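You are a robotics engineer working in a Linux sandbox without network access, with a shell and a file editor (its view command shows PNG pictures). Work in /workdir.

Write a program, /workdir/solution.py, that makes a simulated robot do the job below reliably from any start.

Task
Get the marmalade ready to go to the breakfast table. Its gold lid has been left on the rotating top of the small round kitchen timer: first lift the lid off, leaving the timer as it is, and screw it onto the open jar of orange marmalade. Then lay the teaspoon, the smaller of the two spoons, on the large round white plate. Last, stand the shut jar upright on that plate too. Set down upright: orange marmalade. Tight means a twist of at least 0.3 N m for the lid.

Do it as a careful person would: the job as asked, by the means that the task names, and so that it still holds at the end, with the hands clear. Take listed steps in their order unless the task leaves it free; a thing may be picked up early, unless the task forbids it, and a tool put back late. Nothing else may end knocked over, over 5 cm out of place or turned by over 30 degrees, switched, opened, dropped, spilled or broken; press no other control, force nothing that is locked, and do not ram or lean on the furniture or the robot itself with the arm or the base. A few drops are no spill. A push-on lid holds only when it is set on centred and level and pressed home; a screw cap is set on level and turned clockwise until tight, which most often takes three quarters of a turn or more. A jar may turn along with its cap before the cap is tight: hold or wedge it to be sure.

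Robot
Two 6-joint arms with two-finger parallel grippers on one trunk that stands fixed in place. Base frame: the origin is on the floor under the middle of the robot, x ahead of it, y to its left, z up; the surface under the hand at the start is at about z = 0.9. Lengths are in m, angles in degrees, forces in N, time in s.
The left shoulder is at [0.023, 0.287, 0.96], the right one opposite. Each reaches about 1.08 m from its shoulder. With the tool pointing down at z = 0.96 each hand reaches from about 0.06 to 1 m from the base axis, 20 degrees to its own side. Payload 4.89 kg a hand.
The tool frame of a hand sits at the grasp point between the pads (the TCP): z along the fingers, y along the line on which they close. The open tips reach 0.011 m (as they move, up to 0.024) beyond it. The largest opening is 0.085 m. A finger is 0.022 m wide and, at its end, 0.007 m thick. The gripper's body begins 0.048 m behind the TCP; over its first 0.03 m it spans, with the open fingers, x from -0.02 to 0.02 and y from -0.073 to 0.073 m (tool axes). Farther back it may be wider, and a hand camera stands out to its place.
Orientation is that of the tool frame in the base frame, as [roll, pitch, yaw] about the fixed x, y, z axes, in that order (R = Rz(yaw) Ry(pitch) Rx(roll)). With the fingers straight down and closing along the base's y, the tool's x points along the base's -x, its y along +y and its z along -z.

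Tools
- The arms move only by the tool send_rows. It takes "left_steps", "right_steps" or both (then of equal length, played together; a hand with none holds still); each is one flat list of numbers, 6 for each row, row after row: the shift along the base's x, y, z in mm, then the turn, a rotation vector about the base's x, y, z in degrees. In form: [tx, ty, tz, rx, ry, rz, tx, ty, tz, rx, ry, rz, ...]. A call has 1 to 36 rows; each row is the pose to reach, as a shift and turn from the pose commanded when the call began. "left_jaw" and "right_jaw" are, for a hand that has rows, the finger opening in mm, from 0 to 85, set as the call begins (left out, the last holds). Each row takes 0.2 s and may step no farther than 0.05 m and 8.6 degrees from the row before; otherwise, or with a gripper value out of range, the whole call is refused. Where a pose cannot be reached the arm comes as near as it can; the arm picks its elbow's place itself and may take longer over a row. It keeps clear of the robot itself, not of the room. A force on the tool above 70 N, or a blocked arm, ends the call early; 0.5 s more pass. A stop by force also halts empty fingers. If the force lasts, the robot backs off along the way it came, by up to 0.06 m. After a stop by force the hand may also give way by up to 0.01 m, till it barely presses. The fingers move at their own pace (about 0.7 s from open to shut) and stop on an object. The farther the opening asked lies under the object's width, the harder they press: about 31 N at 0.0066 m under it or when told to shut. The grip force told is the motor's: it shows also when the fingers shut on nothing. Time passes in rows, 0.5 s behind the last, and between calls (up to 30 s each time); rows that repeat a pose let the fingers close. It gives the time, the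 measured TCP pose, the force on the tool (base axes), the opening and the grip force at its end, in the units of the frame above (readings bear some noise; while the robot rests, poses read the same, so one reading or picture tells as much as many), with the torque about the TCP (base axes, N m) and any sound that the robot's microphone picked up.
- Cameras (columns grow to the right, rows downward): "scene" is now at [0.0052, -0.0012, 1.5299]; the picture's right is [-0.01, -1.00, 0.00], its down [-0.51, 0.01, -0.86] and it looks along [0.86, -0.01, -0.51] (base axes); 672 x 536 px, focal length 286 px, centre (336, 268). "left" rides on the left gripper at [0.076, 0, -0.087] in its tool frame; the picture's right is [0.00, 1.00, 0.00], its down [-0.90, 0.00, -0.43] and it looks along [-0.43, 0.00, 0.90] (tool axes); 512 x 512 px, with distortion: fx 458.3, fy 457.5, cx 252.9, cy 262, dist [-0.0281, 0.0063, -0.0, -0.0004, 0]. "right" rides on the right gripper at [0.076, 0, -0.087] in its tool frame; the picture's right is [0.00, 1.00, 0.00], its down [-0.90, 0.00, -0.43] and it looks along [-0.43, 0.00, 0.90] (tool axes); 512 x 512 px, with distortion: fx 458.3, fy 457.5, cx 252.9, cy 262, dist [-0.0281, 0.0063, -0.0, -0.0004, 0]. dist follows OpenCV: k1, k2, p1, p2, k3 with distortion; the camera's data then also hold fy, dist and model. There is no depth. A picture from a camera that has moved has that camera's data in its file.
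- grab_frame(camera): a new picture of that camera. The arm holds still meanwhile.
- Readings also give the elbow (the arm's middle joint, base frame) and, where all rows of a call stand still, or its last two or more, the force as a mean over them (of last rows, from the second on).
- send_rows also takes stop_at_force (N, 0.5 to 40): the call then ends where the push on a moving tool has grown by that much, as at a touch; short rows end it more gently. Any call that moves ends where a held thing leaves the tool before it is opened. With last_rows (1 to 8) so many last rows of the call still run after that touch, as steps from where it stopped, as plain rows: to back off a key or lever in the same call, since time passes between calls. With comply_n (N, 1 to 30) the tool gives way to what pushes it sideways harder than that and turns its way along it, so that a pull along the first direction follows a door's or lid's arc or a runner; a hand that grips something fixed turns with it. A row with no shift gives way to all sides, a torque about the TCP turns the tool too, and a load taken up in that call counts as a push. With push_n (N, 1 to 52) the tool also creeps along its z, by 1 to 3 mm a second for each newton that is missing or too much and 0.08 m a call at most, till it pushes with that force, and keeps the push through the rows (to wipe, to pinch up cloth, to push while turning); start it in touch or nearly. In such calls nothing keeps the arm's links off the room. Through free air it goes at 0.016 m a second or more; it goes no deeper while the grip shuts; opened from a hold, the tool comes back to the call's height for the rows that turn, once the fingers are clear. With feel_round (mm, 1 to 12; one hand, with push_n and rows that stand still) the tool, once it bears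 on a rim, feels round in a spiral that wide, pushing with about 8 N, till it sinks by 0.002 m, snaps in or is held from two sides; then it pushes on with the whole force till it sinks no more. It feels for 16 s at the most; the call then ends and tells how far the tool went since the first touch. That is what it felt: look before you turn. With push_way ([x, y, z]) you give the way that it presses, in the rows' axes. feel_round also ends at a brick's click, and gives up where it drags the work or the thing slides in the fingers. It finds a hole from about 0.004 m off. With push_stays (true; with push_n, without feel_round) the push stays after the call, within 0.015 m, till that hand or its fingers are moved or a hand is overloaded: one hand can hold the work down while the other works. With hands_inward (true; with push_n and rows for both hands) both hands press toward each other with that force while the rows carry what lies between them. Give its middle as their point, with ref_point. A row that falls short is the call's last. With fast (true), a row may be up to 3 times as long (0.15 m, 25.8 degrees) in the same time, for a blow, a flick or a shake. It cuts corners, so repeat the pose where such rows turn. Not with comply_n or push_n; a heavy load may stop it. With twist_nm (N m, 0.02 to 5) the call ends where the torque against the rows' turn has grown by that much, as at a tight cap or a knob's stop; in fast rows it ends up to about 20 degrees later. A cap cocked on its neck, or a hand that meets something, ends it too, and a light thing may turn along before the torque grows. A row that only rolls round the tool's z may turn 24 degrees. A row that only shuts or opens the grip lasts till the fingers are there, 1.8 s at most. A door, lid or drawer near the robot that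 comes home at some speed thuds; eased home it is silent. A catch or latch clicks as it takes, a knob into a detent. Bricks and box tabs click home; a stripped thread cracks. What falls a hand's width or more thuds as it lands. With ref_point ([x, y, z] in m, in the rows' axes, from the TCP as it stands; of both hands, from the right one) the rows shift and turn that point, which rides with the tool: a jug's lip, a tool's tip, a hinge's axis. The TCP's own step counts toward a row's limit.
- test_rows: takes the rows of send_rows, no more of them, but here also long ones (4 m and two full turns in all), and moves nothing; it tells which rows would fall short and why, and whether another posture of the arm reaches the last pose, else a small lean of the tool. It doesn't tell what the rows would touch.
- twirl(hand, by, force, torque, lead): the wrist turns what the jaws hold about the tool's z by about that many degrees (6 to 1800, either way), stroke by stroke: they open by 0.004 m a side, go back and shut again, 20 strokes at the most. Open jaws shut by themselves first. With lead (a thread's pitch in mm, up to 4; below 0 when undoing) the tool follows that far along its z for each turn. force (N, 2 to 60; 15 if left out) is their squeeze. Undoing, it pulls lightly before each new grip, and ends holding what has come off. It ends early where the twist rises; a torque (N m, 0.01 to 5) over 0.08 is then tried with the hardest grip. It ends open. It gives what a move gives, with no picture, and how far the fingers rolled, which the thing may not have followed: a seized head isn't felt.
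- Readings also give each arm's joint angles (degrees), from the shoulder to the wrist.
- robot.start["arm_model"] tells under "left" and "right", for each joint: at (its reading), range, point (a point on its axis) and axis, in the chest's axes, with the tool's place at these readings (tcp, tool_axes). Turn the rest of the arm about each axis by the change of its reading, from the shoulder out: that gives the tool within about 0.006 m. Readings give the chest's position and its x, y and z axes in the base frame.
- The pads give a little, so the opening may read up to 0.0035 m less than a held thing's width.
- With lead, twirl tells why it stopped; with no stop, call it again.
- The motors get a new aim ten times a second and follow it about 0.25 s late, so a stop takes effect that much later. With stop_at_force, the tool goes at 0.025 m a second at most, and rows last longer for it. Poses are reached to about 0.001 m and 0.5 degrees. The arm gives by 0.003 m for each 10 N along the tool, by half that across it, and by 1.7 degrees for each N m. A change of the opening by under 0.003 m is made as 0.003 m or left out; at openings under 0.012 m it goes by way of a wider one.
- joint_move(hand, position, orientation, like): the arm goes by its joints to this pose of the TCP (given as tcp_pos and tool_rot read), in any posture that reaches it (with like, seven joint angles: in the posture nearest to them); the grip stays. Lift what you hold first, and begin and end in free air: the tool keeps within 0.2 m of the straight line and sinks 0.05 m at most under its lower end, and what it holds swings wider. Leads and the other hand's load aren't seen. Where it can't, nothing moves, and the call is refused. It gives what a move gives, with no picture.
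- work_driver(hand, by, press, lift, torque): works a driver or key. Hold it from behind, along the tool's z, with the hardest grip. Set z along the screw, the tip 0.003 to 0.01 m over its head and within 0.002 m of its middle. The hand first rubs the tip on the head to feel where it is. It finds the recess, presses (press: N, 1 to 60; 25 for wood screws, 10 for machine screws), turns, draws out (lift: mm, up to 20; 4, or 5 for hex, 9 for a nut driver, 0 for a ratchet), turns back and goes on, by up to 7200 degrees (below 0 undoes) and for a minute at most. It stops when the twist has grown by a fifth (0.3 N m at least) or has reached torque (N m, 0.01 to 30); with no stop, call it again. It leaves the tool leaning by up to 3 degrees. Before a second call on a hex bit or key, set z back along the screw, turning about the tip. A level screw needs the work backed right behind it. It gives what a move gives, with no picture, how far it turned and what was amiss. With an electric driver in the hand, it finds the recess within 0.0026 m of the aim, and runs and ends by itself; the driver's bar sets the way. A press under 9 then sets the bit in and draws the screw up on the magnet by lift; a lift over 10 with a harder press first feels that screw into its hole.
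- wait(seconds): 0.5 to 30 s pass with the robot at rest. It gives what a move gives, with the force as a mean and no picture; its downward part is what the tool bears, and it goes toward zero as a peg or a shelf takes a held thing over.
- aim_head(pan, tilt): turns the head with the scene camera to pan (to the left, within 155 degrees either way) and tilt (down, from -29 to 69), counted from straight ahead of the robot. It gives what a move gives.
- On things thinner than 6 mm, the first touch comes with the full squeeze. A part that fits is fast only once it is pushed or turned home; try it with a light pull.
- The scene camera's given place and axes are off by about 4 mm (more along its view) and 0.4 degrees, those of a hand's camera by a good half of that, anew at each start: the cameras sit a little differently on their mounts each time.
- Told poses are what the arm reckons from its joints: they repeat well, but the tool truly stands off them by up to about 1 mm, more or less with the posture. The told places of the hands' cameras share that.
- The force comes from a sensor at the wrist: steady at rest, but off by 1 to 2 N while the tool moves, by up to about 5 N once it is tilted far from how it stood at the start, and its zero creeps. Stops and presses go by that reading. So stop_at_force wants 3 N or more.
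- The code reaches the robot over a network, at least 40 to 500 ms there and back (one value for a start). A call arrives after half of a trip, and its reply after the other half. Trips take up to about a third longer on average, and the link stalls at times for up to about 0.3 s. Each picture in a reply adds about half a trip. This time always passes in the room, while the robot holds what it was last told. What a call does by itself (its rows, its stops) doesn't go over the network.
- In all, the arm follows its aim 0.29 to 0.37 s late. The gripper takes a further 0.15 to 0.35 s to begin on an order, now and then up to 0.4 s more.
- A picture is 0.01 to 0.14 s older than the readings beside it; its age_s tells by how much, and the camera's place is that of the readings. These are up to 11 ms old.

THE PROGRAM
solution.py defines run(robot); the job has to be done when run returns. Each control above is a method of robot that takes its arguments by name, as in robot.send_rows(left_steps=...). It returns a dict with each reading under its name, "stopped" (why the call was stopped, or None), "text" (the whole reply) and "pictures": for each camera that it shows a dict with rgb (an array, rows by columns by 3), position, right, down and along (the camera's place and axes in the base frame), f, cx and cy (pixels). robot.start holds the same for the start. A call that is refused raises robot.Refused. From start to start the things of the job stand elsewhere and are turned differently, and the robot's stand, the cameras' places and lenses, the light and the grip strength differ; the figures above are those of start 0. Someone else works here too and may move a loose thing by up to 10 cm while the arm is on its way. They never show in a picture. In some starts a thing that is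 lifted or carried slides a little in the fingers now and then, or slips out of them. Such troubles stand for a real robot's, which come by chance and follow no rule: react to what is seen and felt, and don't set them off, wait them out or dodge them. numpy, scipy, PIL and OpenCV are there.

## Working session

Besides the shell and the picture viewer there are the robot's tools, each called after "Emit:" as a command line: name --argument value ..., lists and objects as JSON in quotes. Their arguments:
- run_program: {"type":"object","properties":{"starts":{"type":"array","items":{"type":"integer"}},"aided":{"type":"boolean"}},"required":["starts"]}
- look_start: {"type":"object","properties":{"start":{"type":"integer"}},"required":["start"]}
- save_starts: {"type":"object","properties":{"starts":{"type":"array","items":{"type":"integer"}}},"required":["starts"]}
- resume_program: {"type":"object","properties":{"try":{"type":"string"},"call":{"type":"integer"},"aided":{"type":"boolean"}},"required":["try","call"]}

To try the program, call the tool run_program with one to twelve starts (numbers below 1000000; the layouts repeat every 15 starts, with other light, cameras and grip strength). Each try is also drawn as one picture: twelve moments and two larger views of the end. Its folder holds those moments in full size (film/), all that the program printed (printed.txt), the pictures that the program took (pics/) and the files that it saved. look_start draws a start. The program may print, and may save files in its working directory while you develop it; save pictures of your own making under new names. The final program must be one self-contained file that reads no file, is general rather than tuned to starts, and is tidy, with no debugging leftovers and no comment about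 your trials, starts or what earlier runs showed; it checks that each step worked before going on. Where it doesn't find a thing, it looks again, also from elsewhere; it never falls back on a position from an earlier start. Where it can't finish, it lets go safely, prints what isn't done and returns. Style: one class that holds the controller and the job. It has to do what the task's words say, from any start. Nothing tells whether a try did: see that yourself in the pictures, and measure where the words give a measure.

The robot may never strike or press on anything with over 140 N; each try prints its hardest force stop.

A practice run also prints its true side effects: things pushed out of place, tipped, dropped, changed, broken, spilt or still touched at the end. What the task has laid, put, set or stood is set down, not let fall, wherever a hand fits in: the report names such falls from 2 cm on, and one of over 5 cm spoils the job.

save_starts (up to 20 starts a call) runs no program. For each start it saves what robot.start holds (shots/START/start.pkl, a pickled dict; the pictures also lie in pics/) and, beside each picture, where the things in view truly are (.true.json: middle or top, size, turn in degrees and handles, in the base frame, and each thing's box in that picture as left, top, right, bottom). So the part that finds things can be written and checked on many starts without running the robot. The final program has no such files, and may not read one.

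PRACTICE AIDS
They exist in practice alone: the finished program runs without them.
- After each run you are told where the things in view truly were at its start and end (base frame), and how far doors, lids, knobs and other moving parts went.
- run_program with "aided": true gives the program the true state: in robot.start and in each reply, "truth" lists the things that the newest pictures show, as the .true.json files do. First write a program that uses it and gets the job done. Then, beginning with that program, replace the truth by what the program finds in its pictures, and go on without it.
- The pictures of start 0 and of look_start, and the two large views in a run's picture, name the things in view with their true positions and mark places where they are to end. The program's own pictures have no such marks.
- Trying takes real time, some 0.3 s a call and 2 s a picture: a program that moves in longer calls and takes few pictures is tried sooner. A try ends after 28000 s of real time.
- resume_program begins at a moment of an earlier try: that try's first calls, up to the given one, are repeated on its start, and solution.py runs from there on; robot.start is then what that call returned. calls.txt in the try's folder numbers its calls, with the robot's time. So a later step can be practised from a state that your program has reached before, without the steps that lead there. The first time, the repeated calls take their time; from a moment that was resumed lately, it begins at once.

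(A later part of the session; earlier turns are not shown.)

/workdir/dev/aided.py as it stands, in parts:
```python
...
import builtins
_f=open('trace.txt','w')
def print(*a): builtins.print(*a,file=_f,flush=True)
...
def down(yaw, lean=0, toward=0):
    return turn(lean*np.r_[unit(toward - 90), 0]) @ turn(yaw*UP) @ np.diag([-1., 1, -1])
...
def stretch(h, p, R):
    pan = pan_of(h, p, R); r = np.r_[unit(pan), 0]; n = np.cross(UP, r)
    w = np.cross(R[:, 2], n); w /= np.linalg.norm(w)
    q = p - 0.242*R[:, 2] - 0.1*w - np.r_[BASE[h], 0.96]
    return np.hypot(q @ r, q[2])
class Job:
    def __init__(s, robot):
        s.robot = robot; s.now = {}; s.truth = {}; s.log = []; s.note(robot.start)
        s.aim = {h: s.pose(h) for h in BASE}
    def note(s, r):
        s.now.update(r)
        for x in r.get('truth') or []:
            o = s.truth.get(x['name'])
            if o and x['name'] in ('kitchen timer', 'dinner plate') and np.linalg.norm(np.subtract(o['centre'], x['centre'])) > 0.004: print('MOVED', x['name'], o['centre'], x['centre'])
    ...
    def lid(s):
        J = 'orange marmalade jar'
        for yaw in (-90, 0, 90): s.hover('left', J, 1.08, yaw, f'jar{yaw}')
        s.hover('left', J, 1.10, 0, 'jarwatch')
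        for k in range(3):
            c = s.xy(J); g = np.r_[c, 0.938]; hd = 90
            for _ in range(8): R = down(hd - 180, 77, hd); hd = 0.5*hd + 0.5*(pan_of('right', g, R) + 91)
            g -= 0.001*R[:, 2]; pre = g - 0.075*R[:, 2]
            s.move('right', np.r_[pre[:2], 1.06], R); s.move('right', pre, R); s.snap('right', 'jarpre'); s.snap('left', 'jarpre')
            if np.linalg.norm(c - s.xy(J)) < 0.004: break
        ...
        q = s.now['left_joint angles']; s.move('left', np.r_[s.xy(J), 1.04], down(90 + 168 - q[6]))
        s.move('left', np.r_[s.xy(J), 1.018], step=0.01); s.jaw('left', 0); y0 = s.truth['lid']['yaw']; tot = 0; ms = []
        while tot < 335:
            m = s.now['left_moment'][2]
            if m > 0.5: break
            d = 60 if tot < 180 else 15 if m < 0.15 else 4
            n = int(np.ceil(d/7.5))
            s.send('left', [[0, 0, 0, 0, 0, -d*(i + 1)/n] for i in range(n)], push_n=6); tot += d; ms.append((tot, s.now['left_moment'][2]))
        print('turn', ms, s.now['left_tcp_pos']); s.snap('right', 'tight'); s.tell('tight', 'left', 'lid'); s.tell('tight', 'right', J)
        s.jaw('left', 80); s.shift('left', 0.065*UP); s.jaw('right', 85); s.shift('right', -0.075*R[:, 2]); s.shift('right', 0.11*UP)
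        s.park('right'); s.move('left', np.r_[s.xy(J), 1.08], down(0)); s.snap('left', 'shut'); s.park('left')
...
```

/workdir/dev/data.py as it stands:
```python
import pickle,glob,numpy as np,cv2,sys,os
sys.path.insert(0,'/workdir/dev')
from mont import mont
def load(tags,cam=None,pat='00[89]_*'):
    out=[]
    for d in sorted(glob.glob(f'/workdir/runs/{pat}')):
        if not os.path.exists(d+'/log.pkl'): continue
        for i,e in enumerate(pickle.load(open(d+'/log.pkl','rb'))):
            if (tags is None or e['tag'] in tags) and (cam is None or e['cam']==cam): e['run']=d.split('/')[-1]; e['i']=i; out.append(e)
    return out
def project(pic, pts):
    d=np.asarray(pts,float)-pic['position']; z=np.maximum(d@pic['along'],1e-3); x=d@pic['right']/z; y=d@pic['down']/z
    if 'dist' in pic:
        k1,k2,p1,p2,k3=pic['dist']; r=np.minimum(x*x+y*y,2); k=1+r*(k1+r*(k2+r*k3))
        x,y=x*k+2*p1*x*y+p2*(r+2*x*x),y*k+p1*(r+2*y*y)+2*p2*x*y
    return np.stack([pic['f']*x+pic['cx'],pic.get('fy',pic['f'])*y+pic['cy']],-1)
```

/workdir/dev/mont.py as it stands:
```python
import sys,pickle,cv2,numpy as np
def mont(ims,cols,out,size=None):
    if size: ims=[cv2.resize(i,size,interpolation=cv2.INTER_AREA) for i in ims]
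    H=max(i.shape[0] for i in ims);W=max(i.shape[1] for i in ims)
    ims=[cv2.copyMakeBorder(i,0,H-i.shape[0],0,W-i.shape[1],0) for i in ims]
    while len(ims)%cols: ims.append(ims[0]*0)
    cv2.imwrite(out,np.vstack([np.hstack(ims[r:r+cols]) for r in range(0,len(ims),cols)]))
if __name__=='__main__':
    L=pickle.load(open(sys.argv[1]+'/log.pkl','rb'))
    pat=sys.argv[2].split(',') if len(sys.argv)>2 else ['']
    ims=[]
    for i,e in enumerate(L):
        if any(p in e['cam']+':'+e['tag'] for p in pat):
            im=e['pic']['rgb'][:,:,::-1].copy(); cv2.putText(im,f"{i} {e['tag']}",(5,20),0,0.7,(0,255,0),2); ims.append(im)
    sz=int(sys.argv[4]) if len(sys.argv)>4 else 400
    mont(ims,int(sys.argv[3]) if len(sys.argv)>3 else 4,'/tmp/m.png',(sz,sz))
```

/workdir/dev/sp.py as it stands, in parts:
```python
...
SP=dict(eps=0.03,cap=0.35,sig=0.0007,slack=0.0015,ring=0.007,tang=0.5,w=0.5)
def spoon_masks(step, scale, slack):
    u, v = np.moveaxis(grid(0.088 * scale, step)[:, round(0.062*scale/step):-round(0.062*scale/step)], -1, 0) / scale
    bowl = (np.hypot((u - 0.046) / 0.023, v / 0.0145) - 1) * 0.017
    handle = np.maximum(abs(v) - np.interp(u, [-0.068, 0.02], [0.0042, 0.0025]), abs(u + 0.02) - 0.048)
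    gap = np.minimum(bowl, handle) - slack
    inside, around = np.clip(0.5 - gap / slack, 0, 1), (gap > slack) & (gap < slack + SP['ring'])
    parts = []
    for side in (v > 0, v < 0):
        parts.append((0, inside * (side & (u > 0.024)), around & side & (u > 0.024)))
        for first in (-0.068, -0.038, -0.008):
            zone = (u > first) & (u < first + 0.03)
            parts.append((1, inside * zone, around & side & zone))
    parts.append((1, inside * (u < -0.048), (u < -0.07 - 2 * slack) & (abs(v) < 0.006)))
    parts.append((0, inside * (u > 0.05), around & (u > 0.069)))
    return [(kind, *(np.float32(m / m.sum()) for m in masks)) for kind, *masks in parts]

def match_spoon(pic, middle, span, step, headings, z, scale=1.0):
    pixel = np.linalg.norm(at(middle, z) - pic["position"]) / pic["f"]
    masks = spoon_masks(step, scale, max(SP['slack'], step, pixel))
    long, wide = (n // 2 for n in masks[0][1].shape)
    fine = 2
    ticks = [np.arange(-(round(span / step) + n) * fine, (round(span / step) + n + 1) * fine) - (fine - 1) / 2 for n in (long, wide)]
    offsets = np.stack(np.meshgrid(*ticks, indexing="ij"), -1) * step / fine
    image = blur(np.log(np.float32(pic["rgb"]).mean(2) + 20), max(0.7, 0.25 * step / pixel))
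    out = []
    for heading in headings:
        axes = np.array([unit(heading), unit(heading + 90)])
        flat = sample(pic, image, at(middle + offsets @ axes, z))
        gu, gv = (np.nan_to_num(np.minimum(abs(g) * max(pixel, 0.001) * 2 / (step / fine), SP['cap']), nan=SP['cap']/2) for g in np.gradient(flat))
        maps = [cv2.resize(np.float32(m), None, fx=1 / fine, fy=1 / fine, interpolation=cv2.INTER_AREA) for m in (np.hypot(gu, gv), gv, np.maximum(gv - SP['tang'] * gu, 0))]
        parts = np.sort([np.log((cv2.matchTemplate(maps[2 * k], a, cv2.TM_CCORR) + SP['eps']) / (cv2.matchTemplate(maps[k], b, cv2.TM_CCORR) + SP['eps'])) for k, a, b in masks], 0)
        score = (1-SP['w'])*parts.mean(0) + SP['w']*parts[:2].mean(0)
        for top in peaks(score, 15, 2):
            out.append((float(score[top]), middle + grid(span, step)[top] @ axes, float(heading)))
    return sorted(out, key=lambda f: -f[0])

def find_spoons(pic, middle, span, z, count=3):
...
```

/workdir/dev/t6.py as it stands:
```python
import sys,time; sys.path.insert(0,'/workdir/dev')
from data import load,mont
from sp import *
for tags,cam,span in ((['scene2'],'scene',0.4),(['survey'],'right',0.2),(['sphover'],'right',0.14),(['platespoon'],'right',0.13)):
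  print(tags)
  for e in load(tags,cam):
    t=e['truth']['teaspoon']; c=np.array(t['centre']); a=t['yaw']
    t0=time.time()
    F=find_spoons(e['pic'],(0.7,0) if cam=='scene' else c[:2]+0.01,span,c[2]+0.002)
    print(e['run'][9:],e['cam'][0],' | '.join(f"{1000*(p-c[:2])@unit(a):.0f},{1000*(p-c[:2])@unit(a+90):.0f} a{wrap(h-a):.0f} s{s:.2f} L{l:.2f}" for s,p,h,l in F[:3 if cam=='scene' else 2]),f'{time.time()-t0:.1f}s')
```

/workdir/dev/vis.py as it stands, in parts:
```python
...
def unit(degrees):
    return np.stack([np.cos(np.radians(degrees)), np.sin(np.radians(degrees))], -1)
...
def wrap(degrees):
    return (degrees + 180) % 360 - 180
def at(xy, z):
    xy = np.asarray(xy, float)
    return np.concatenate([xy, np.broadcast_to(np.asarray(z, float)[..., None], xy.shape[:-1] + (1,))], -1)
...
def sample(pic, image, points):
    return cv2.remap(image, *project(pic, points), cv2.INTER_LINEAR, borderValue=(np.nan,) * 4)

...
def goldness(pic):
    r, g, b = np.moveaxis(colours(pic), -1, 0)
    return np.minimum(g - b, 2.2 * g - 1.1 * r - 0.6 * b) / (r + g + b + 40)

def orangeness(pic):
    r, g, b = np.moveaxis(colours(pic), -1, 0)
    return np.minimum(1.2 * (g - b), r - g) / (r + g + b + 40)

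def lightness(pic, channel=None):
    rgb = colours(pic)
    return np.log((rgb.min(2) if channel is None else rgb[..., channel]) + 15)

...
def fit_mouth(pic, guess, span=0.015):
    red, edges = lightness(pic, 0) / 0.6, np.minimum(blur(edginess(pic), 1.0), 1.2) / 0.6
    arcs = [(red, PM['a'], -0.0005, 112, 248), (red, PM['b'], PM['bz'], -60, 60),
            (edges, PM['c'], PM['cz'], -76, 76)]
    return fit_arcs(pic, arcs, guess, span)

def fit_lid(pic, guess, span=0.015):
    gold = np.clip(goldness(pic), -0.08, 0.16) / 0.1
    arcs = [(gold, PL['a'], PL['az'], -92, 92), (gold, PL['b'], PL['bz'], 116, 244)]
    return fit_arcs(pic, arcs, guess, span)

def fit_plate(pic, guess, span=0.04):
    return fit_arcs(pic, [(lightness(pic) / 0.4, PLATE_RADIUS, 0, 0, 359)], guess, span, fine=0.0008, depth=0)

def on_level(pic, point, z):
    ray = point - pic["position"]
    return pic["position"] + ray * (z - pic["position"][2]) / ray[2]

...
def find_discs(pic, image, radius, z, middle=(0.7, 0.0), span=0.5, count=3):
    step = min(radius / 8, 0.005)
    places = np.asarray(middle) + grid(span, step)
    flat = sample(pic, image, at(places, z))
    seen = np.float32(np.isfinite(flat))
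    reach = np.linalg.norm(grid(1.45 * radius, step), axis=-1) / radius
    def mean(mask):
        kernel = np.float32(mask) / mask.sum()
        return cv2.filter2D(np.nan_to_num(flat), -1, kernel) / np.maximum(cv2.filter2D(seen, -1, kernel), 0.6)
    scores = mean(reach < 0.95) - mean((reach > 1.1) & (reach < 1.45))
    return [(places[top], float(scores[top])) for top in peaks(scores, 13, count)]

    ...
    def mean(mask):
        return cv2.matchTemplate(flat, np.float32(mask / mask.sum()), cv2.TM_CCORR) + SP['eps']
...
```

View /tmp/m.png

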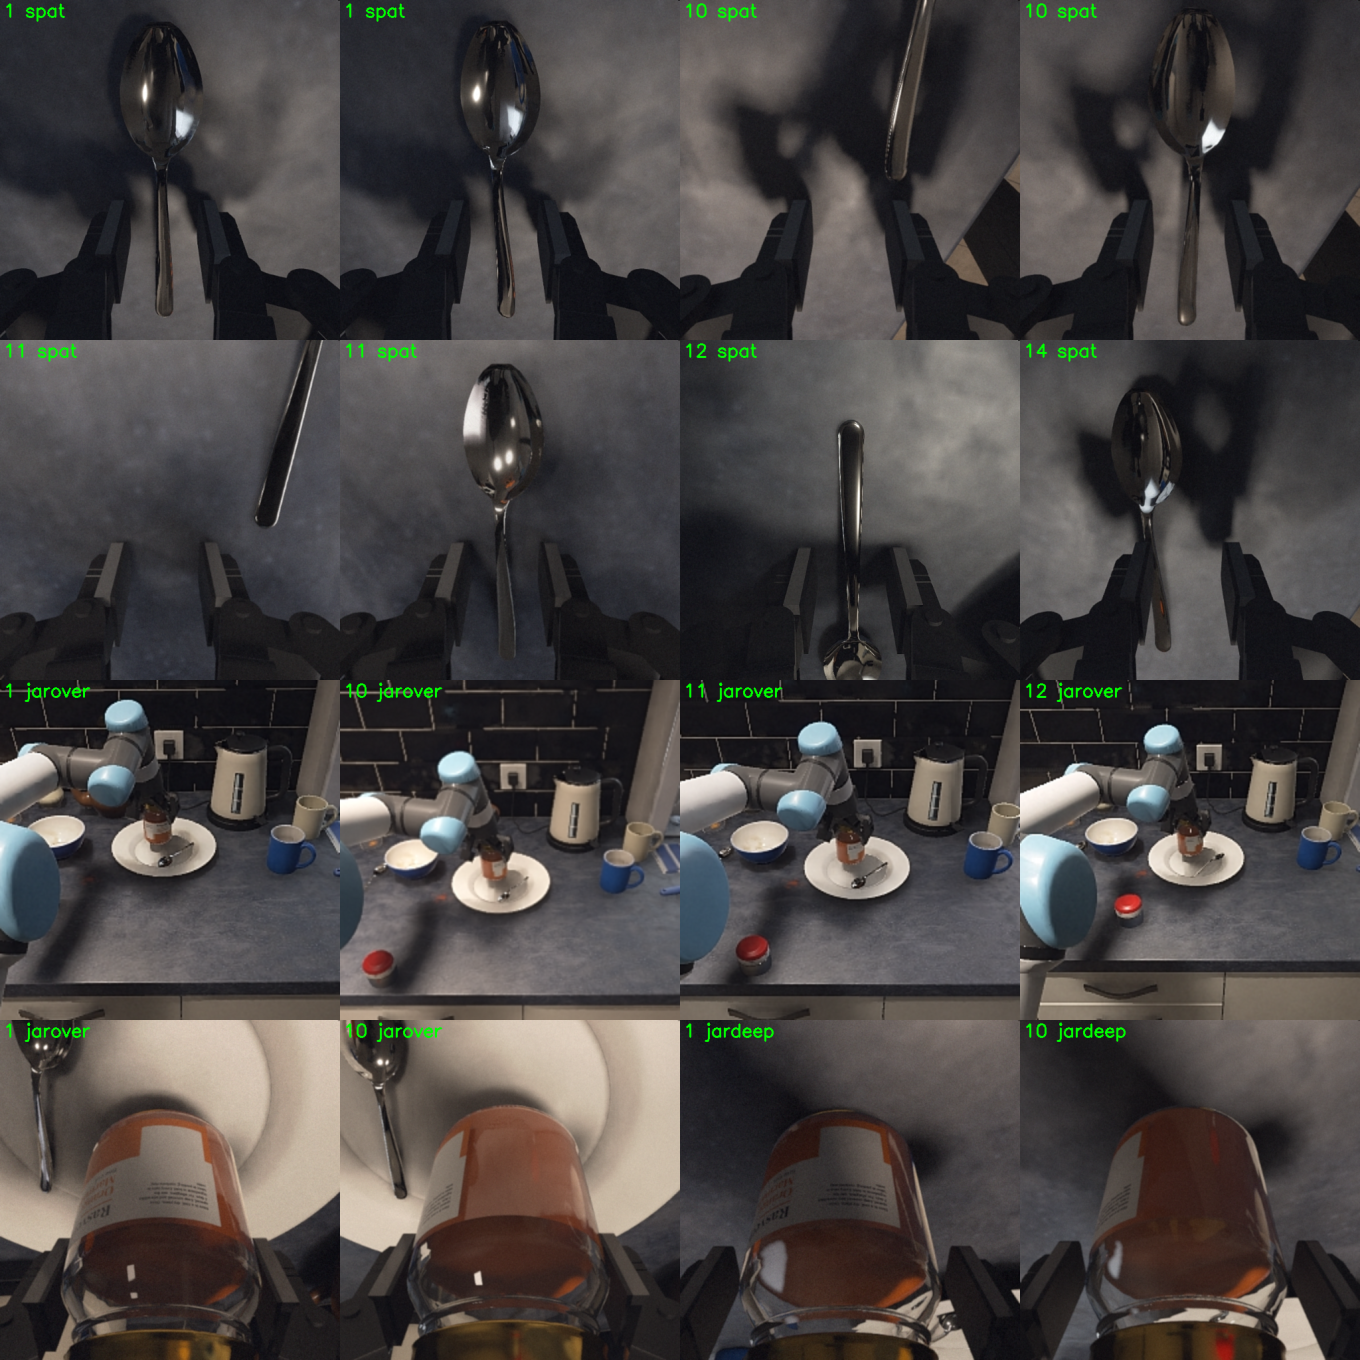

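```bash
cd /workdir && cat > dev/t7.py <<'E'
import sys,time; sys.path.insert(0,'/workdir/dev')
from data import load,mont
from sp import *
for e in load(['spat'],'right'):
    t=e['truth']['teaspoon']; c=np.array(t['centre']); a=t['yaw']; tcp=np.array(e['now']['right_tcp_pos'])
    y=e['now']['right_tool_rot'][2]; h=min((y,y+180),key=lambda h:abs(wrap(h-a)))
    g=tcp[:2]+0.008*unit(h)
    s,p,hh=match_spoon(e['pic'],g,0.012,0.0012,h+np.arange(-8,9,2),0.909)[0]
    print(e['run'][9:],'true off',np.round(1000*(c[:2]-g)),f"s{s:.2f}",np.round(1000*(p-g)),wrap(hh-a))
print('plate')
for e in load(['scene','scene2','jarover','final'],'scene')+load(['plate','platespoon','final'],'right')+load(['platespoon','final'],'left'):
    c=np.array(e['truth']['dinner plate']['centre']); 
    d=find_discs(e['pic'],lightness(e['pic']),0.134,0.925,c[:2],0.3)[0]
    p,s=fit_plate(e['pic'],at(d[0],0.925))
    print(e['run'][9:],e['cam'][0],e['tag'],np.round(1000*(d[0]-c[:2])),round(d[1],2),np.round(1000*(p-c)[:2]),round(s,2),end=' | ' if e['tag']!='final' else '\n')
E
python3 dev/t7.py
```

```text
1 true off [ 0. -0.] s0.35 [ 1. -8.] 2.0
1 true off [ 0. -0.] s0.43 [ 1. -6.] 2.0999999999999943
10 true off [ 10. -83.] s-0.19 [15. -8.] -3.8000000000000114
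10 true off [-0.  0.] s0.45 [ 2. -5.] -0.09999999999999432
11 true off [64. 64.] s0.04 [ 11. -10.] 13.0
11 true off [-0.  0.] s0.32 [ 1. 11.] 2.0
12 true off [ 0. -0.] s0.52 [-2. -0.] -0.09999999999999432
14 true off [12. 11.] s0.08 [11.  5.] -2.0
14 true off [1. 0.] s0.31 [ 1. -1.] -2.0999999999999943
14 true off [-0. -0.] s0.32 [ 2. -7.] 0.19999999999998863
2 true off [  1. -84.] s-0.27 [10. 14.] -7.199999999999989
2 true off [1. 1.] s0.52 [ 1. -2.] 2.0999999999999943
3 true off [0. 0.] s0.40 [ 3. -1.] 1.9000000000000057
4 true off [-0. -0.] s0.41 [-1. -3.] -0.19999999999998863
6 true off [ 88. -14.] s-0.03 [17. -3.] 11.800000000000011
6 true off [1. 0.] s0.33 [-3.  8.] -0.09999999999999432
7 true off [-0.  0.] s0.45 [-3. -1.] 0.19999999999998863
8 true off [7. 7.] s0.45 [8. 7.] -0.8000000000000114
9 true off [-0. -0.] s0.47 [-1. -8.] -0.09999999999999432
plate
1 s scene [30. 10.] 1.01 [17.  4.] 0.5 | 1 s scene2 [30. 10.] 0.99 [18.  4.] 0.47 | 1 s jarover [30. 10.] 0.78 [19.  5.] 0.52 | 1 s final [30. 10.] 0.82 [19.  5.] 0.53
10 s scene [15.  0.] 0.99 [ 3. -5.] 0.74 | 10 s scene2 [10.  5.] 1.0 [ 3. -5.] 0.74 | 10 s jarover [5. 5.] 0.74 [ 3. -5.] 0.68 | 10 s final [165. 300.] 0.85 [173. 309.] 0.15
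11 s scene [10. 10.] 1.03 [3. 3.] 0.74 | 11 s scene2 [10. 10.] 1.02 [2. 3.] 0.7 | 11 s jarover [ 5. 10.] 0.8 [1. 3.] 0.73 | 11 s final [170. 300.] 0.82 [171. 321.] 0.16
12 s scene [15.  0.] 1.05 [ 6. -5.] 0.59 | 12 s scene2 [15.  0.] 1.06 [ 6. -5.] 0.58 | 12 s jarover [10.  5.] 0.77 [ 5. -5.] 0.55 | 12 s final [170. 300.] 0.91 [141. 320.] 0.15
14 s scene [15.  5.] 1.05 [4. 4.] 0.69 | 14 s scene2 [15.  5.] 1.05 [4. 4.] 0.69 | 14 s jarover [10. -5.] 0.97 [4. 3.] 0.67 | 14 s jarover [10. -5.] 0.97 [4. 3.] 0.67 | 14 s jarover [10. -5.] 0.96 [4. 3.] 0.67 | 14 s final [15.  0.] 1.13 [5. 3.] 0.7
2 s scene [0. 5.] 0.96 [-8. -2.] 0.7 | 2 s scene2 [0. 5.] 0.97 [-8. -2.] 0.69 | 2 s jarover [0. 5.] 0.78 [-8. -2.] 0.67 | 2 s final [160. 300.] 0.84 [161. 316.] 0.15
3 s scene [10.  0.] 1.05 [ 1. -3.] 0.82 | 3 s scene2 [10.  0.] 1.07 [ 1. -3.] 0.82 | 3 s jarover [ 140. -300.] 0.62 [ 127. -275.] 0.13 | 3 s final [10.  0.] 0.95 [ 0. -5.] 0.71
4 s scene [15. 15.] 1.02 [ 4. 10.] 0.64 | 4 s scene2 [15. 15.] 1.04 [ 4. 10.] 0.64 | 4 s jarover [10. 20.] 0.8 [ 3. 10.] 0.6 | 4 s final [175. 300.] 0.79 [176. 331.] 0.14
5 s scene [10.  5.] 1.11 [ 0. -2.] 0.76 | 5 s scene2 [5. 5.] 1.11 [-0. -2.] 0.76 | 5 s jarover [5. 5.] 0.92 [-2. -2.] 0.7 | 5 s final [5. 5.] 0.91 [-0. -2.] 0.73
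6 s scene [ 5. 10.] 1.11 [-4.  5.] 0.77 | 6 s scene2 [ 5. 10.] 1.12 [-4.  5.] 0.77 | 6 s jarover [  10. -120.] 0.66 [  20. -123.] 0.2 | 6 s jarover [ 5. 10.] 1.02 [-4.  5.] 0.75 | 6 s jarover [ 5. 10.] 1.08 [-4.  5.] 0.77 | 6 s final [ 5. 10.] 1.08 [-4.  5.] 0.77
7 s scene [25.  0.] 1.02 [12.  2.] 0.69 | 7 s scene2 [25.  0.] 1.01 [12.  2.] 0.68 | 7 s jarover [15. 10.] 0.76 [11.  1.] 0.64 | 7 s final [20.  0.] 0.7 [11.  2.] 0.65
8 s scene [ 0. 10.] 1.02 [-9.  4.] 0.82 | 8 s scene2 [ 0. 10.] 1.03 [-9.  4.] 0.82 | 8 s jarover [-5. 15.] 0.79 [-10.   4.] 0.75 | 8 s final [160. 300.] 0.82 [161. 323.] 0.17
9 s scene [  5. -10.] 1.01 [-3. -5.] 0.85 | 9 s scene2 [  5. -10.] 1.02 [-3. -5.] 0.84 | 9 s jarover [ -5. -25.] 0.66 [-4. -6.] 0.64 | 9 s jarover [ 10. -10.] 0.88 [-3. -6.] 0.82 | 9 s jarover [ 10. -10.] 0.88 [-3. -6.] 0.8 | 9 s final [ 10. -10.] 0.96 [-3. -6.] 0.84
1 r plate [-155.   40.] 1.66 [-135.   36.] 0.04 | 1 r platespoon [-105.   55.] 1.87 [-93.  67.] 0.04 | 10 r plate [-160.   15.] 1.7 [-150.   40.] 0.03 | 10 r platespoon [-165.   40.] 1.65 [-133.   23.] 0.05 | 11 r plate [-155.   70.] 1.71 [-109.  112.] 0.07 | 11 r platespoon [-155.   70.] 1.69 [-152.   37.] 0.04 | 12 r plate [-155.   65.] 1.73 [-148.   27.] 0.03 | 12 r platespoon [-155.   65.] 1.74 [-107.   31.] 0.06 | 14 r plate [-165.   60.] 1.76 [-130.   99.] 0.07 | 14 r platespoon [-20.  -5.] 2.56 [-1. -0.] 0.61 | 2 r plate [-155.   70.] 1.76 [-148.   34.] 0.05 | 2 r platespoon [-155.   75.] 1.75 [-148.   34.] 0.05 | 3 r plate [-155.   55.] 1.65 [-137.   30.] 0.04 | 3 r platespoon [-160.   40.] 1.65 [-114.   14.] 0.06 | 4 r plate [-155.   60.] 1.7 [-151.   44.] 0.03 | 4 r platespoon [-155.   65.] 1.66 [-186.  101.] 0.05 | 5 r plate [-155.   70.] 1.74 [-138.   31.] 0.04 | 6 r plate [-155.   75.] 1.68 [-138.   30.]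 0.04 | 6 r platespoon [-155.   75.] 1.65 [-155.  112.] 0.04 | 7 r plate [-155.   70.] 1.69 [-110.  102.] 0.04 | 7 r platespoon [-160.   40.] 1.71 [-118.   16.] 0.05 | 8 r plate [-165.   35.] 1.75 [-134.   33.] 0.06 | 8 r platespoon [-115.   70.] 1.79 [-67.  69.] 0.07 | 9 r plate [-155.   55.] 1.73 [-114.   77.] 0.03 | 9 r platespoon [-155.   55.] 1.69 [-130.   68.] 0.04 | 1 l platespoon [-25. 170.] 1.57 [  9. 123.] 0.1 | 1 l final [-25. 170.] 1.74 [ 10. 151.] 0.13
10 l platespoon [-70. 140.] 1.59 [-110.  132.] 0.09 | 10 l final [-60. 150.] 1.74 [-95. 113.] 0.09
11 l platespoon [-55. 150.] 1.61 [-82. 134.] 0.05 | 11 l final [-55. 150.] 1.71 [-88. 102.] 0.12
12 l platespoon [-65. 145.] 1.54 [-104.  112.] 0.08 | 12 l final [-50. 155.] 1.75 [-52. 142.] 0.08
14 l platespoon [-135.  165.] 1.35 [-94. 140.] 0.06 | 14 l final [-135.  165.] 1.36 [-98. 142.] 0.05
2 l platespoon [-65. 145.] 1.65 [-84. 100.] 0.08 | 2 l final [-50. 155.] 1.82 [-41. 144.] 0.1
3 l platespoon [-60. 145.] 1.52 [-99. 113.] 0.08 | 3 l final [-75. 130.] 1.56 [-78. 149.] 0.07
4 l platespoon [-40. 160.] 1.61 [ -2. 138.] 0.07 | 4 l final [-50. 155.] 1.76 [-40. 153.] 0.1
5 l platespoon [-40. 155.] 1.6 [-91. 107.] 0.08 | 5 l final [-40. 160.] 1.71 [ -3. 150.] 0.08
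6 l platespoon [-50. 155.] 1.6 [-91. 144.] 0.06 | 6 l final [-140.  190.] 0.69 [-137.  196.] 0.25
7 l platespoon [-30. 155.] 1.72 [ 15. 109.] 0.08 | 7 l final [-20. 165.] 1.87 [-47. 144.] 0.1
8 l platespoon [-60. 150.] 1.61 [-96. 139.] 0.06 | 8 l final [-75. 140.] 1.71 [-110.  135.] 0.11
9 l platespoon [-35. 160.] 1.6 [  6. 131.] 0.07 | 9 l final [-25. 165.] 1.61 [ -2. 135.] 0.07
```

```bash
cd /workdir && python3 - <<'E'
s=open('dev/sp.py').read()
s=s.replace("max(0.7, 0.25 * step / pixel)","max(0.7, max(0.25 * step, SP['sig']) / pixel)")
open('dev/sp.py','w').write(s)
s=open('dev/vis.py').read()
s=s.replace("flat = sample(pic, image, at(places, z))\n    seen","flat = sample(pic, image - np.median(image), at(places, z))\n    seen")
open('dev/vis.py','w').write(s)
E
cat > dev/t8.py <<'E'
import sys,time; sys.path.insert(0,'/workdir/dev')
from data import load,mont
from sp import *
import sp
from multiprocessing import Pool
cv2.setNumThreads(1)
SETS={k:load([k],'right') for k in ('survey','sphover','spat','platespoon')}
def ev(ch):
    old=dict(SP); SP.update(ch); out=str(ch)
    for k,D in SETS.items():
        T=[];F=[-9]
        for e in D:
            t=e['truth']['teaspoon']; c=np.array(t['centre']); a=t['yaw']
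            if k=='spat':
                tcp=np.array(e['now']['right_tcp_pos']); y=e['now']['right_tool_rot'][2]; h=min((y,y+180),key=lambda h:abs(wrap(h-a))); g=tcp[:2]+0.008*unit(h)
                s,p,hh=match_spoon(e['pic'],g,0.012,0.0012,h+np.arange(-8,9,2),0.909)[0]
                (T if np.linalg.norm(c[:2]-g)<0.012 else F).append(s); continue
            for s,p,h,l in find_spoons(e['pic'],c[:2]+0.01,0.16,c[2]+0.002):
                (T if np.linalg.norm(p-c[:2])<0.015 and abs(wrap(h-a))<15 else F).append(s)
        out+=f" | {k} n{len(T)} T {min(T):.2f}/{np.median(T):.2f} F {max(F):.2f}"
    SP.update(old); return out
if __name__=='__main__':
    with Pool(2) as p:
        for r in p.imap(ev,eval(sys.argv[1])): print(r,flush=True)
E
python3 dev/t8.py "[{},dict(sig=.0005),dict(sig=.001),dict(eps=.015),dict(eps=.05),dict(cap=.2),dict(cap=.6),dict(w=.8),dict(tang=1.0),dict(ring=.011)]"
```

```text
{} | survey n13 T 0.68/1.00 F 0.71 | sphover n19 T 0.83/1.08 F 0.63 | spat n14 T 0.24/0.39 F 0.17 | platespoon n12 T 0.99/1.08 F 0.77
{'sig': 0.0005} | survey n13 T 0.68/1.03 F 0.71 | sphover n19 T 0.87/1.06 F 0.59 | spat n14 T 0.30/0.43 F 0.13 | platespoon n12 T 0.96/1.08 F 0.70
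{'sig': 0.001} | survey n13 T 0.66/0.88 F 0.79 | sphover n19 T 0.72/1.03 F 0.68 | spat n14 T 0.10/0.31 F 0.21 | platespoon n12 T 0.95/1.01 F 0.86
{'eps': 0.015} | survey n13 T 0.81/1.19 F 0.88 | sphover n19 T 0.99/1.30 F 0.75 | spat n14 T 0.30/0.45 F 0.22 | platespoon n12 T 1.14/1.25 F 0.95
{'eps': 0.05} | survey n13 T 0.58/0.83 F 0.57 | sphover n19 T 0.68/0.90 F 0.53 | spat n14 T 0.20/0.33 F 0.13 | platespoon n12 T 0.84/0.92 F 0.62
{'cap': 0.2} | survey n13 T 0.51/0.77 F 0.57 | sphover n19 T 0.68/0.85 F 0.48 | spat n14 T 0.28/0.38 F 0.14 | platespoon n12 T 0.66/0.80 F 0.59
{'cap': 0.6} | survey n12 T 0.81/1.10 F 0.90 | sphover n19 T 0.85/1.20 F 0.85 | spat n14 T 0.11/0.29 F 0.13 | platespoon n12 T 1.15/1.30 F 0.89
{'w': 0.8} | survey n13 T 0.51/0.93 F 0.59 | sphover n19 T 0.63/1.00 F 0.52 | spat n14 T 0.08/0.18 F -0.02 | platespoon n12 T 0.86/0.91 F 0.64
{'tang': 1.0} | survey n13 T 0.58/0.88 F 0.66 | sphover n19 T 0.75/0.99 F 0.58 | spat n14 T 0.18/0.33 F 0.08 | platespoon n12 T 0.89/0.99 F 0.71
{'ring': 0.011} | survey n13 T 0.73/1.06 F 0.74 | sphover n19 T 0.81/1.07 F 0.64 | spat n14 T 0.18/0.30 F 0.28 | platespoon n12 T 1.16/1.25 F 0.78
```

```bash
cd /workdir && sed -i "s/max(0.7, max(0.25 \* step, SP\['sig'\]) \/ pixel)/max(0.7, 0.4 * step \/ pixel)/" dev/sp.py && python3 dev/t8.py "[{},dict(w=.65)]"; cat > dev/t9.py <<'E'
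import sys,time; sys.path.insert(0,'/workdir/dev')
from data import load,mont
from sp import *
ims=[]
for e in load(['lid0','lid90','jar0','jar90'],'left'):
    tcp=np.array(e['now']['left_tcp_pos'])
    s,p,h,l=find_spoons(e['pic'],tcp[:2],0.2,0.909,2)[0]
    if s>0.5 or l>0.7:
        im=e['pic']['rgb'][:,:,::-1].copy(); x,y=project(e['pic'],at(p+np.array([[-.07],[.07]])*unit(h),0.909))
        cv2.arrowedLine(im,(int(x[0]),int(y[0])),(int(x[1]),int(y[1])),(0,0,255),1); cv2.putText(im,f"{e['run'][9:]} s{s:.2f} L{l:.2f}",(5,25),0,0.9,(0,255,0),2); ims.append(im)
mont(ims[:20],5,'/tmp/m.png',(300,300))
E
python3 dev/t9.py
```

```text
{} | survey n13 T 0.68/1.03 F 0.74 | sphover n19 T 0.87/1.06 F 0.57 | spat n14 T 0.30/0.44 F 0.12 | platespoon n12 T 0.96/1.08 F 0.70
{'w': 0.65} | survey n13 T 0.57/0.99 F 0.67 | sphover n19 T 0.66/1.02 F 0.50 | spat n14 T 0.21/0.33 F 0.00 | platespoon n12 T 0.91/1.02 F 0.64
```

View /tmp/m.png

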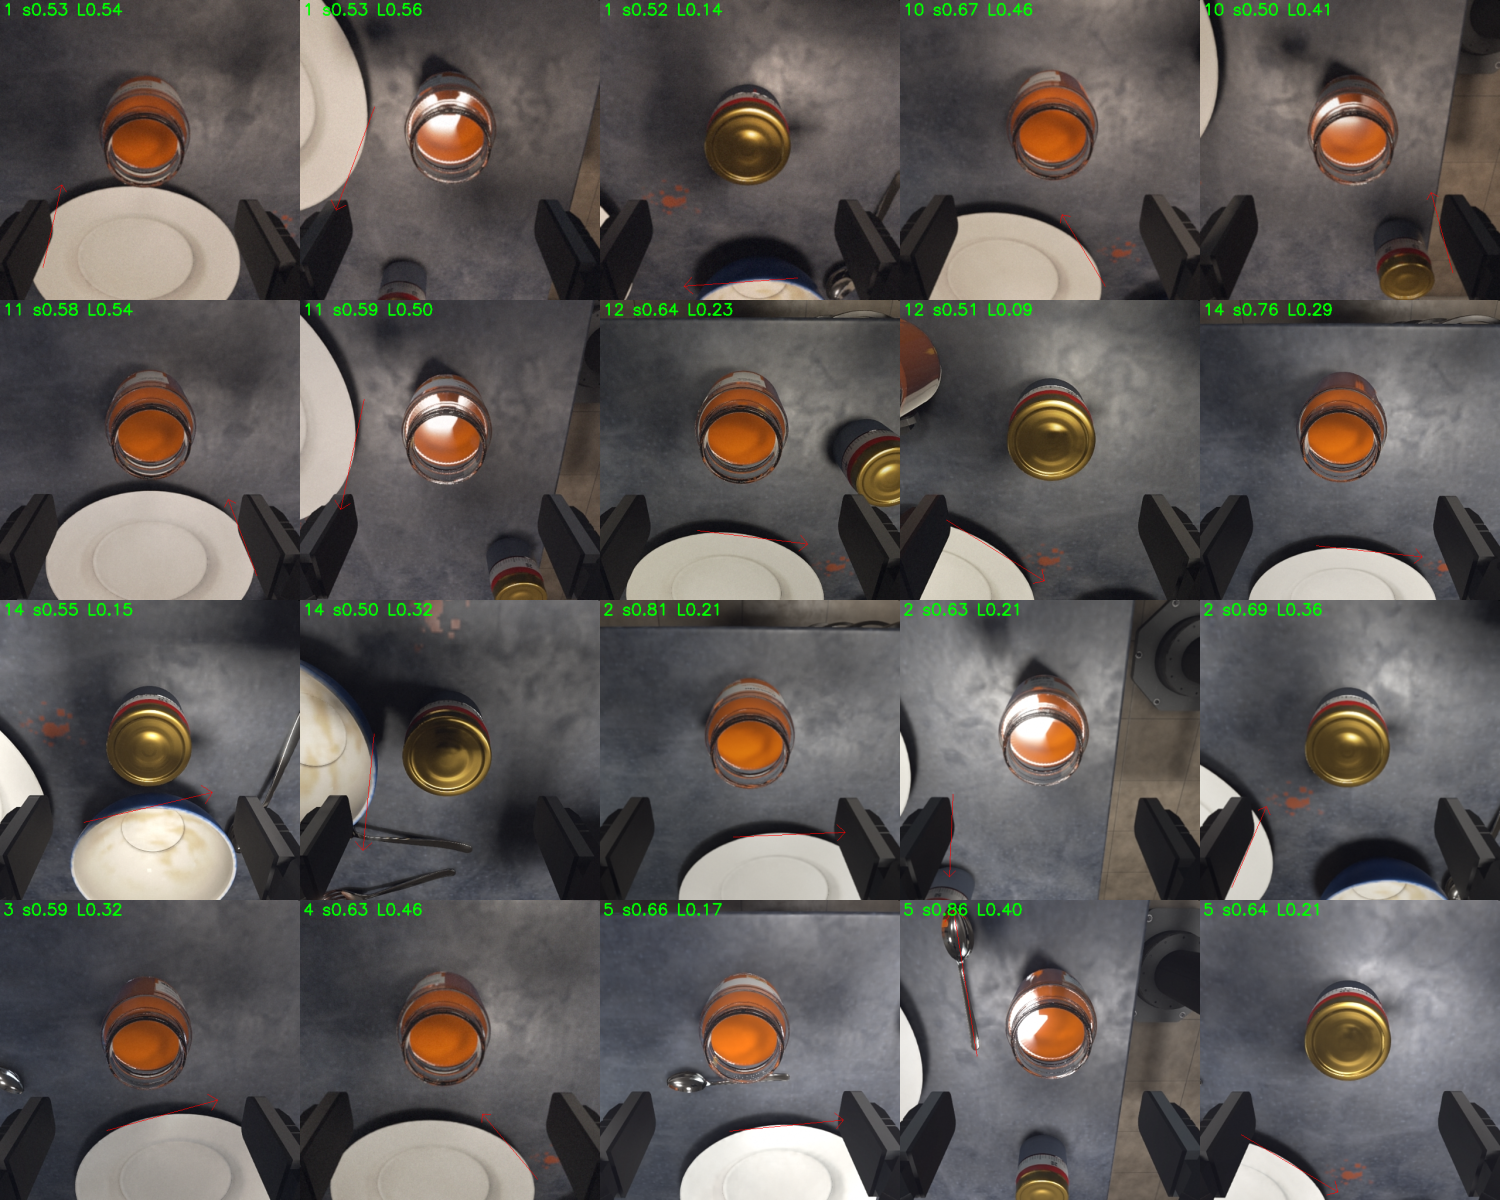

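```bash
cd /workdir && python3 - <<'E'
s=open('dev/sp.py').read()
s=s.replace("    return [(kind, *(np.float32(m / m.sum()) for m in masks)) for kind, *masks in parts]","    return [(kind, *(np.float32(m / m.sum()) for m in masks)) for kind, *masks in parts], np.float32(2 * around * np.sign(v) / around.sum())")
s=s.replace("    masks = spoon_masks(","    masks, lopsided = spoon_masks(")
s=s.replace("for m in (np.hypot(gu, gv), gv, np.maximum(gv - SP['tang'] * gu, 0))]","for m in (np.hypot(gu, gv), gv, np.maximum(gv - SP['tang'] * gu, 0), np.nan_to_num(flat, nan=image.mean()))]")
s=s.replace("+ SP['w']*parts[:2].mean(0)\n","+ SP['w']*parts[:2].mean(0) - SP['lop']*abs(cv2.matchTemplate(maps[3], lopsided, cv2.TM_CCORR))\n")
s=s.replace("w=0.5)","w=0.5,lop=0.5)")
open('dev/sp.py','w').write(s)
E
python3 dev/t8.py "[{},dict(lop=.8)]"; sed -i 's/s>0.5 or l>0.7/s>0.4 or l>0.55/' dev/t9.py; python3 dev/t9.py; python3 dev/t6.py 2>&1 | head -14
```

```text
{} | survey n13 T 0.66/1.02 F 0.52 | sphover n19 T 0.85/1.05 F 0.55 | spat n14 T 0.17/0.36 F -0.02 | platespoon n12 T 0.95/1.07 F 0.43
{'lop': 0.8} | survey n13 T 0.63/1.02 F 0.51 | sphover n19 T 0.84/1.03 F 0.54 | spat n14 T 0.12/0.33 F -0.06 | platespoon n12 T 0.93/1.07 F 0.42
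['scene2']
1 s -96,-328 a-65 s1.11 L0.76 | -4,20 a7 s0.79 L0.53 | -116,-398 a26 s0.71 L0.39 3.2s
10 s 6,4 a4 s1.18 L0.65 | -278,-40 a-16 s0.77 L0.43 | -222,-43 a70 s0.75 L0.54 3.2s
11 s 145,265 a99 s0.96 L0.68 | 8,-2 a-6 s0.80 L0.56 | 186,322 a-159 s0.63 L0.35 3.4s
12 s 4,-9 a-1 s1.06 L0.86 | -391,178 a167 s0.96 L0.75 | -438,273 a76 s0.89 L0.76 3.5s
14 s -2,1 a6 s1.10 L0.43 | -262,-154 a-114 s0.93 L0.66 | -599,440 a-89 s0.62 L0.38 3.3s
2 s 1,2 a4 s1.28 L0.69 | 253,-240 a-7 s0.81 L0.71 | -206,-726 a21 s0.69 L0.43 3.3s
3 s 3,-4 a-7 s0.89 L0.58 | -47,310 a127 s0.84 L0.64 | 612,336 a152 s0.74 L0.47 3.3s
4 s 2,-6 a-3 s1.23 L0.48 | 275,1 a36 s0.95 L0.79 | 361,-1 a137 s0.83 L0.44 3.2s
5 s -514,173 a-72 s0.81 L0.38 | -32,-266 a81 s0.69 L0.72 | 316,173 a36 s0.62 L0.28 3.2s
6 s 10,-1 a-6 s0.97 L0.61 | 333,122 a56 s0.84 L0.67 | 561,-503 a81 s0.83 L0.43 3.1s
7 s 4,-7 a-3 s1.09 L0.34 | -82,178 a140 s0.80 L0.41 | 10,272 a46 s0.72 L0.69 3.2s
8 s 9,3 a-5 s1.05 L0.54 | 341,188 a60 s0.81 L0.73 | 390,150 a152 s0.79 L0.53 3.3s
9 s 4,-0 a6 s1.00 L0.63 | -162,-179 a-106 s0.91 L0.71 | -216,-157 a-11 s0.86 L0.58 3.2s
```

View /tmp/m.png

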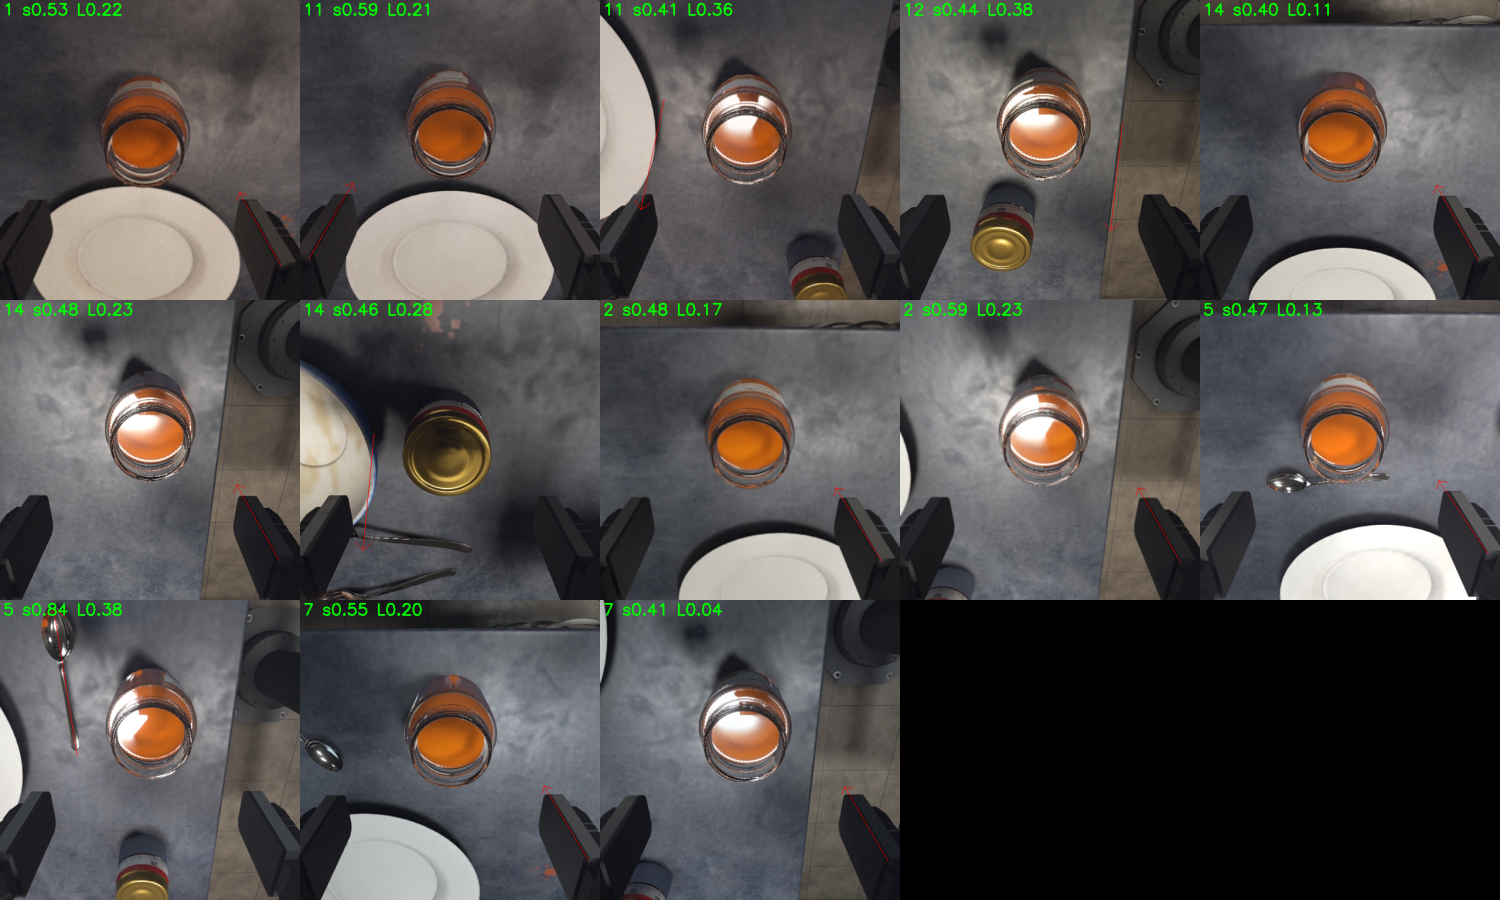

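```bash
cd /workdir && grep -m3 -h "short" runs/009_start14/calls.txt | cut -c1-400; grep -h SHORT runs/009_start14/trace.txt | head -2; cat > dev/t10.py <<'E'
import sys; sys.path.insert(0,'/workdir/dev')
src=open('/workdir/dev/aided.py').read().split('class Job')[0].replace("_f=open('trace.txt','w')","_f=sys.stdout")
exec(src)
for lean in (22,28,33,38):
    out=f'lean {lean}:'
    for hd in (-27,-10,0,15):
        R=down(hd,lean,hd)
        x=max(x for x in np.arange(.6,1.2,.005) if stretch('left',np.array([x,-0.03,1.005]),R)<0.805)
        out+=f' hd{hd}: {x:.3f}'
    print(out)
from data import load
from vis import *
rng=np.random.default_rng(0)
S={'mouth':[], 'lid':[]}
for e in load(['jar0','jar90','lid0','lid90','shut','survey','plate','final','jarheld']):
    if e['cam']=='scene': continue
    pic=e['pic']; tcp=np.array(e['now'][e['cam']+'_tcp_pos']); J=np.array(e['truth']['orange marmalade jar']['centre']); L=np.array(e['truth']['lid']['centre'])
    for c,_ in find_discs(pic,orangeness(pic),0.034,0.955,tcp[:2],0.25):
        if np.linalg.norm(c-J[:2])>0.04 or not e['tag'].startswith(('jar','lid')): S['mouth'].append((round(fit_mouth(pic,at(c,1.003),0.018)[1],2),e['run'][9:],e['tag'],round(np.linalg.norm(c-J[:2]),2)))
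    for c,_ in find_discs(pic,np.clip(goldness(pic),-.05,.2),0.03,0.97,tcp[:2],0.25):
        if np.linalg.norm(c-L[:2])>0.06: S['lid'].append((round(fit_lid(pic,at(c,.97),0.018)[1],2),e['run'][9:],e['tag'],round(np.linalg.norm(c-L[:2]),2)))
for k,v in S.items(): print(k,len(v),sorted(v)[::-1][:8])
for e in load(['jarlean'],'left'):
    J=np.array(e['truth']['orange marmalade jar']['centre']); c=at(J[:2],1.0065); p,s=fit_lid(e['pic'],c+[.005,.005,0]); print(np.round(1000*(p-c)),np.round(1000*(on_level(e['pic'],p,c[2])-c))[:2],round(s,2),end='; ')
print()
prev=None
for e in load(['lidgrip','lidover'],'left'):
    tcp=np.array(e['now']['left_tcp_pos']); c=np.array(e['truth']['lid']['centre'])+[0,0,.007]; p,s=fit_lid(e['pic'],tcp-[0,0,.009],0.008)
    cur=(p-tcp,on_level(e['pic'],p,tcp[2]-.009)-tcp,c-tcp)
    if e['tag']=='lidover': print(e['run'][9:],*[np.round(1000*(a-b),1) for a,b in zip(cur,prev)],round(s,2),e['truth']['lid']['tilt'])
    prev=cur
E
python3 dev/t10.py
```

```text
SHORT ['right hand out of reach, approached as far as the arm can: row 17 (row 17: joint 3 at its end (1 is at the shoulder); short by 0.017 m and 1.0 degrees)']
SHORT ['right hand out of reach, approached as far as the arm can: row 4 (row 4: joint 3 at its end (1 is at the shoulder); short by 0.006 m and 2.0 degrees)']
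lean 22: hd-27: 0.910 hd-10: 0.905 hd0: 0.895 hd15: 0.880
lean 28: hd-27: 0.940 hd-10: 0.930 hd0: 0.920 hd15: 0.900
lean 33: hd-27: 0.960 hd-10: 0.950 hd0: 0.940 hd15: 0.920
lean 38: hd-27: 0.980 hd-10: 0.970 hd0: 0.960 hd15: 0.935
mouth 374 [(0.57, '5', 'lid0', np.float64(0.2)), (0.57, '12', 'lid0', np.float64(0.13)), (0.56, '4', 'lid0', np.float64(0.27)), (0.55, '7', 'lid0', np.float64(0.28)), (0.54, '3', 'lid0', np.float64(0.26)), (0.54, '1', 'lid0', np.float64(0.25)), (0.48, '10', 'lid0', np.float64(0.18)), (0.41, '14', 'shut', np.float64(0.0))]
lid 329 [(0.24, '7', 'jarheld', np.float64(0.27)), (0.23, '7', 'jar0', np.float64(0.27)), (0.22, '2', 'jarheld', np.float64(0.28)), (0.19, '2', 'jar0', np.float64(0.29)), (0.14, '6', 'shut', np.float64(0.09)), (0.14, '6', 'shut', np.float64(0.09)), (0.12, '9', 'shut', np.float64(0.14)), (0.1, '9', 'lid0', np.float64(0.15))]Traceback (most recent call last):
  File "/workdir/dev/t10.py", line 24, in <module>
    J=np.array(e['truth']['orange marmalade jar']['centre']); c=at(J[:2],1.0065); p,s=fit_lid(e['pic'],c+[.005,.005,0]); print(np.round(1000*(p-c)),np.round(1000*(on_level(e['pic'],p,c[2])-c))[:2],round(s,2),end='; ')
                                                                                                                         ~~~~~^^^^^^^^^^^^^^^^^^^^^^^^^^^^^^^^^^^^^^^^^^^^^^^^^^^^^^^^^^^^^^^^^^^^^^^^^^^^^^^^^^^^^^^^^^^
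TypeError: print() got an unexpected keyword argument 'end'
```

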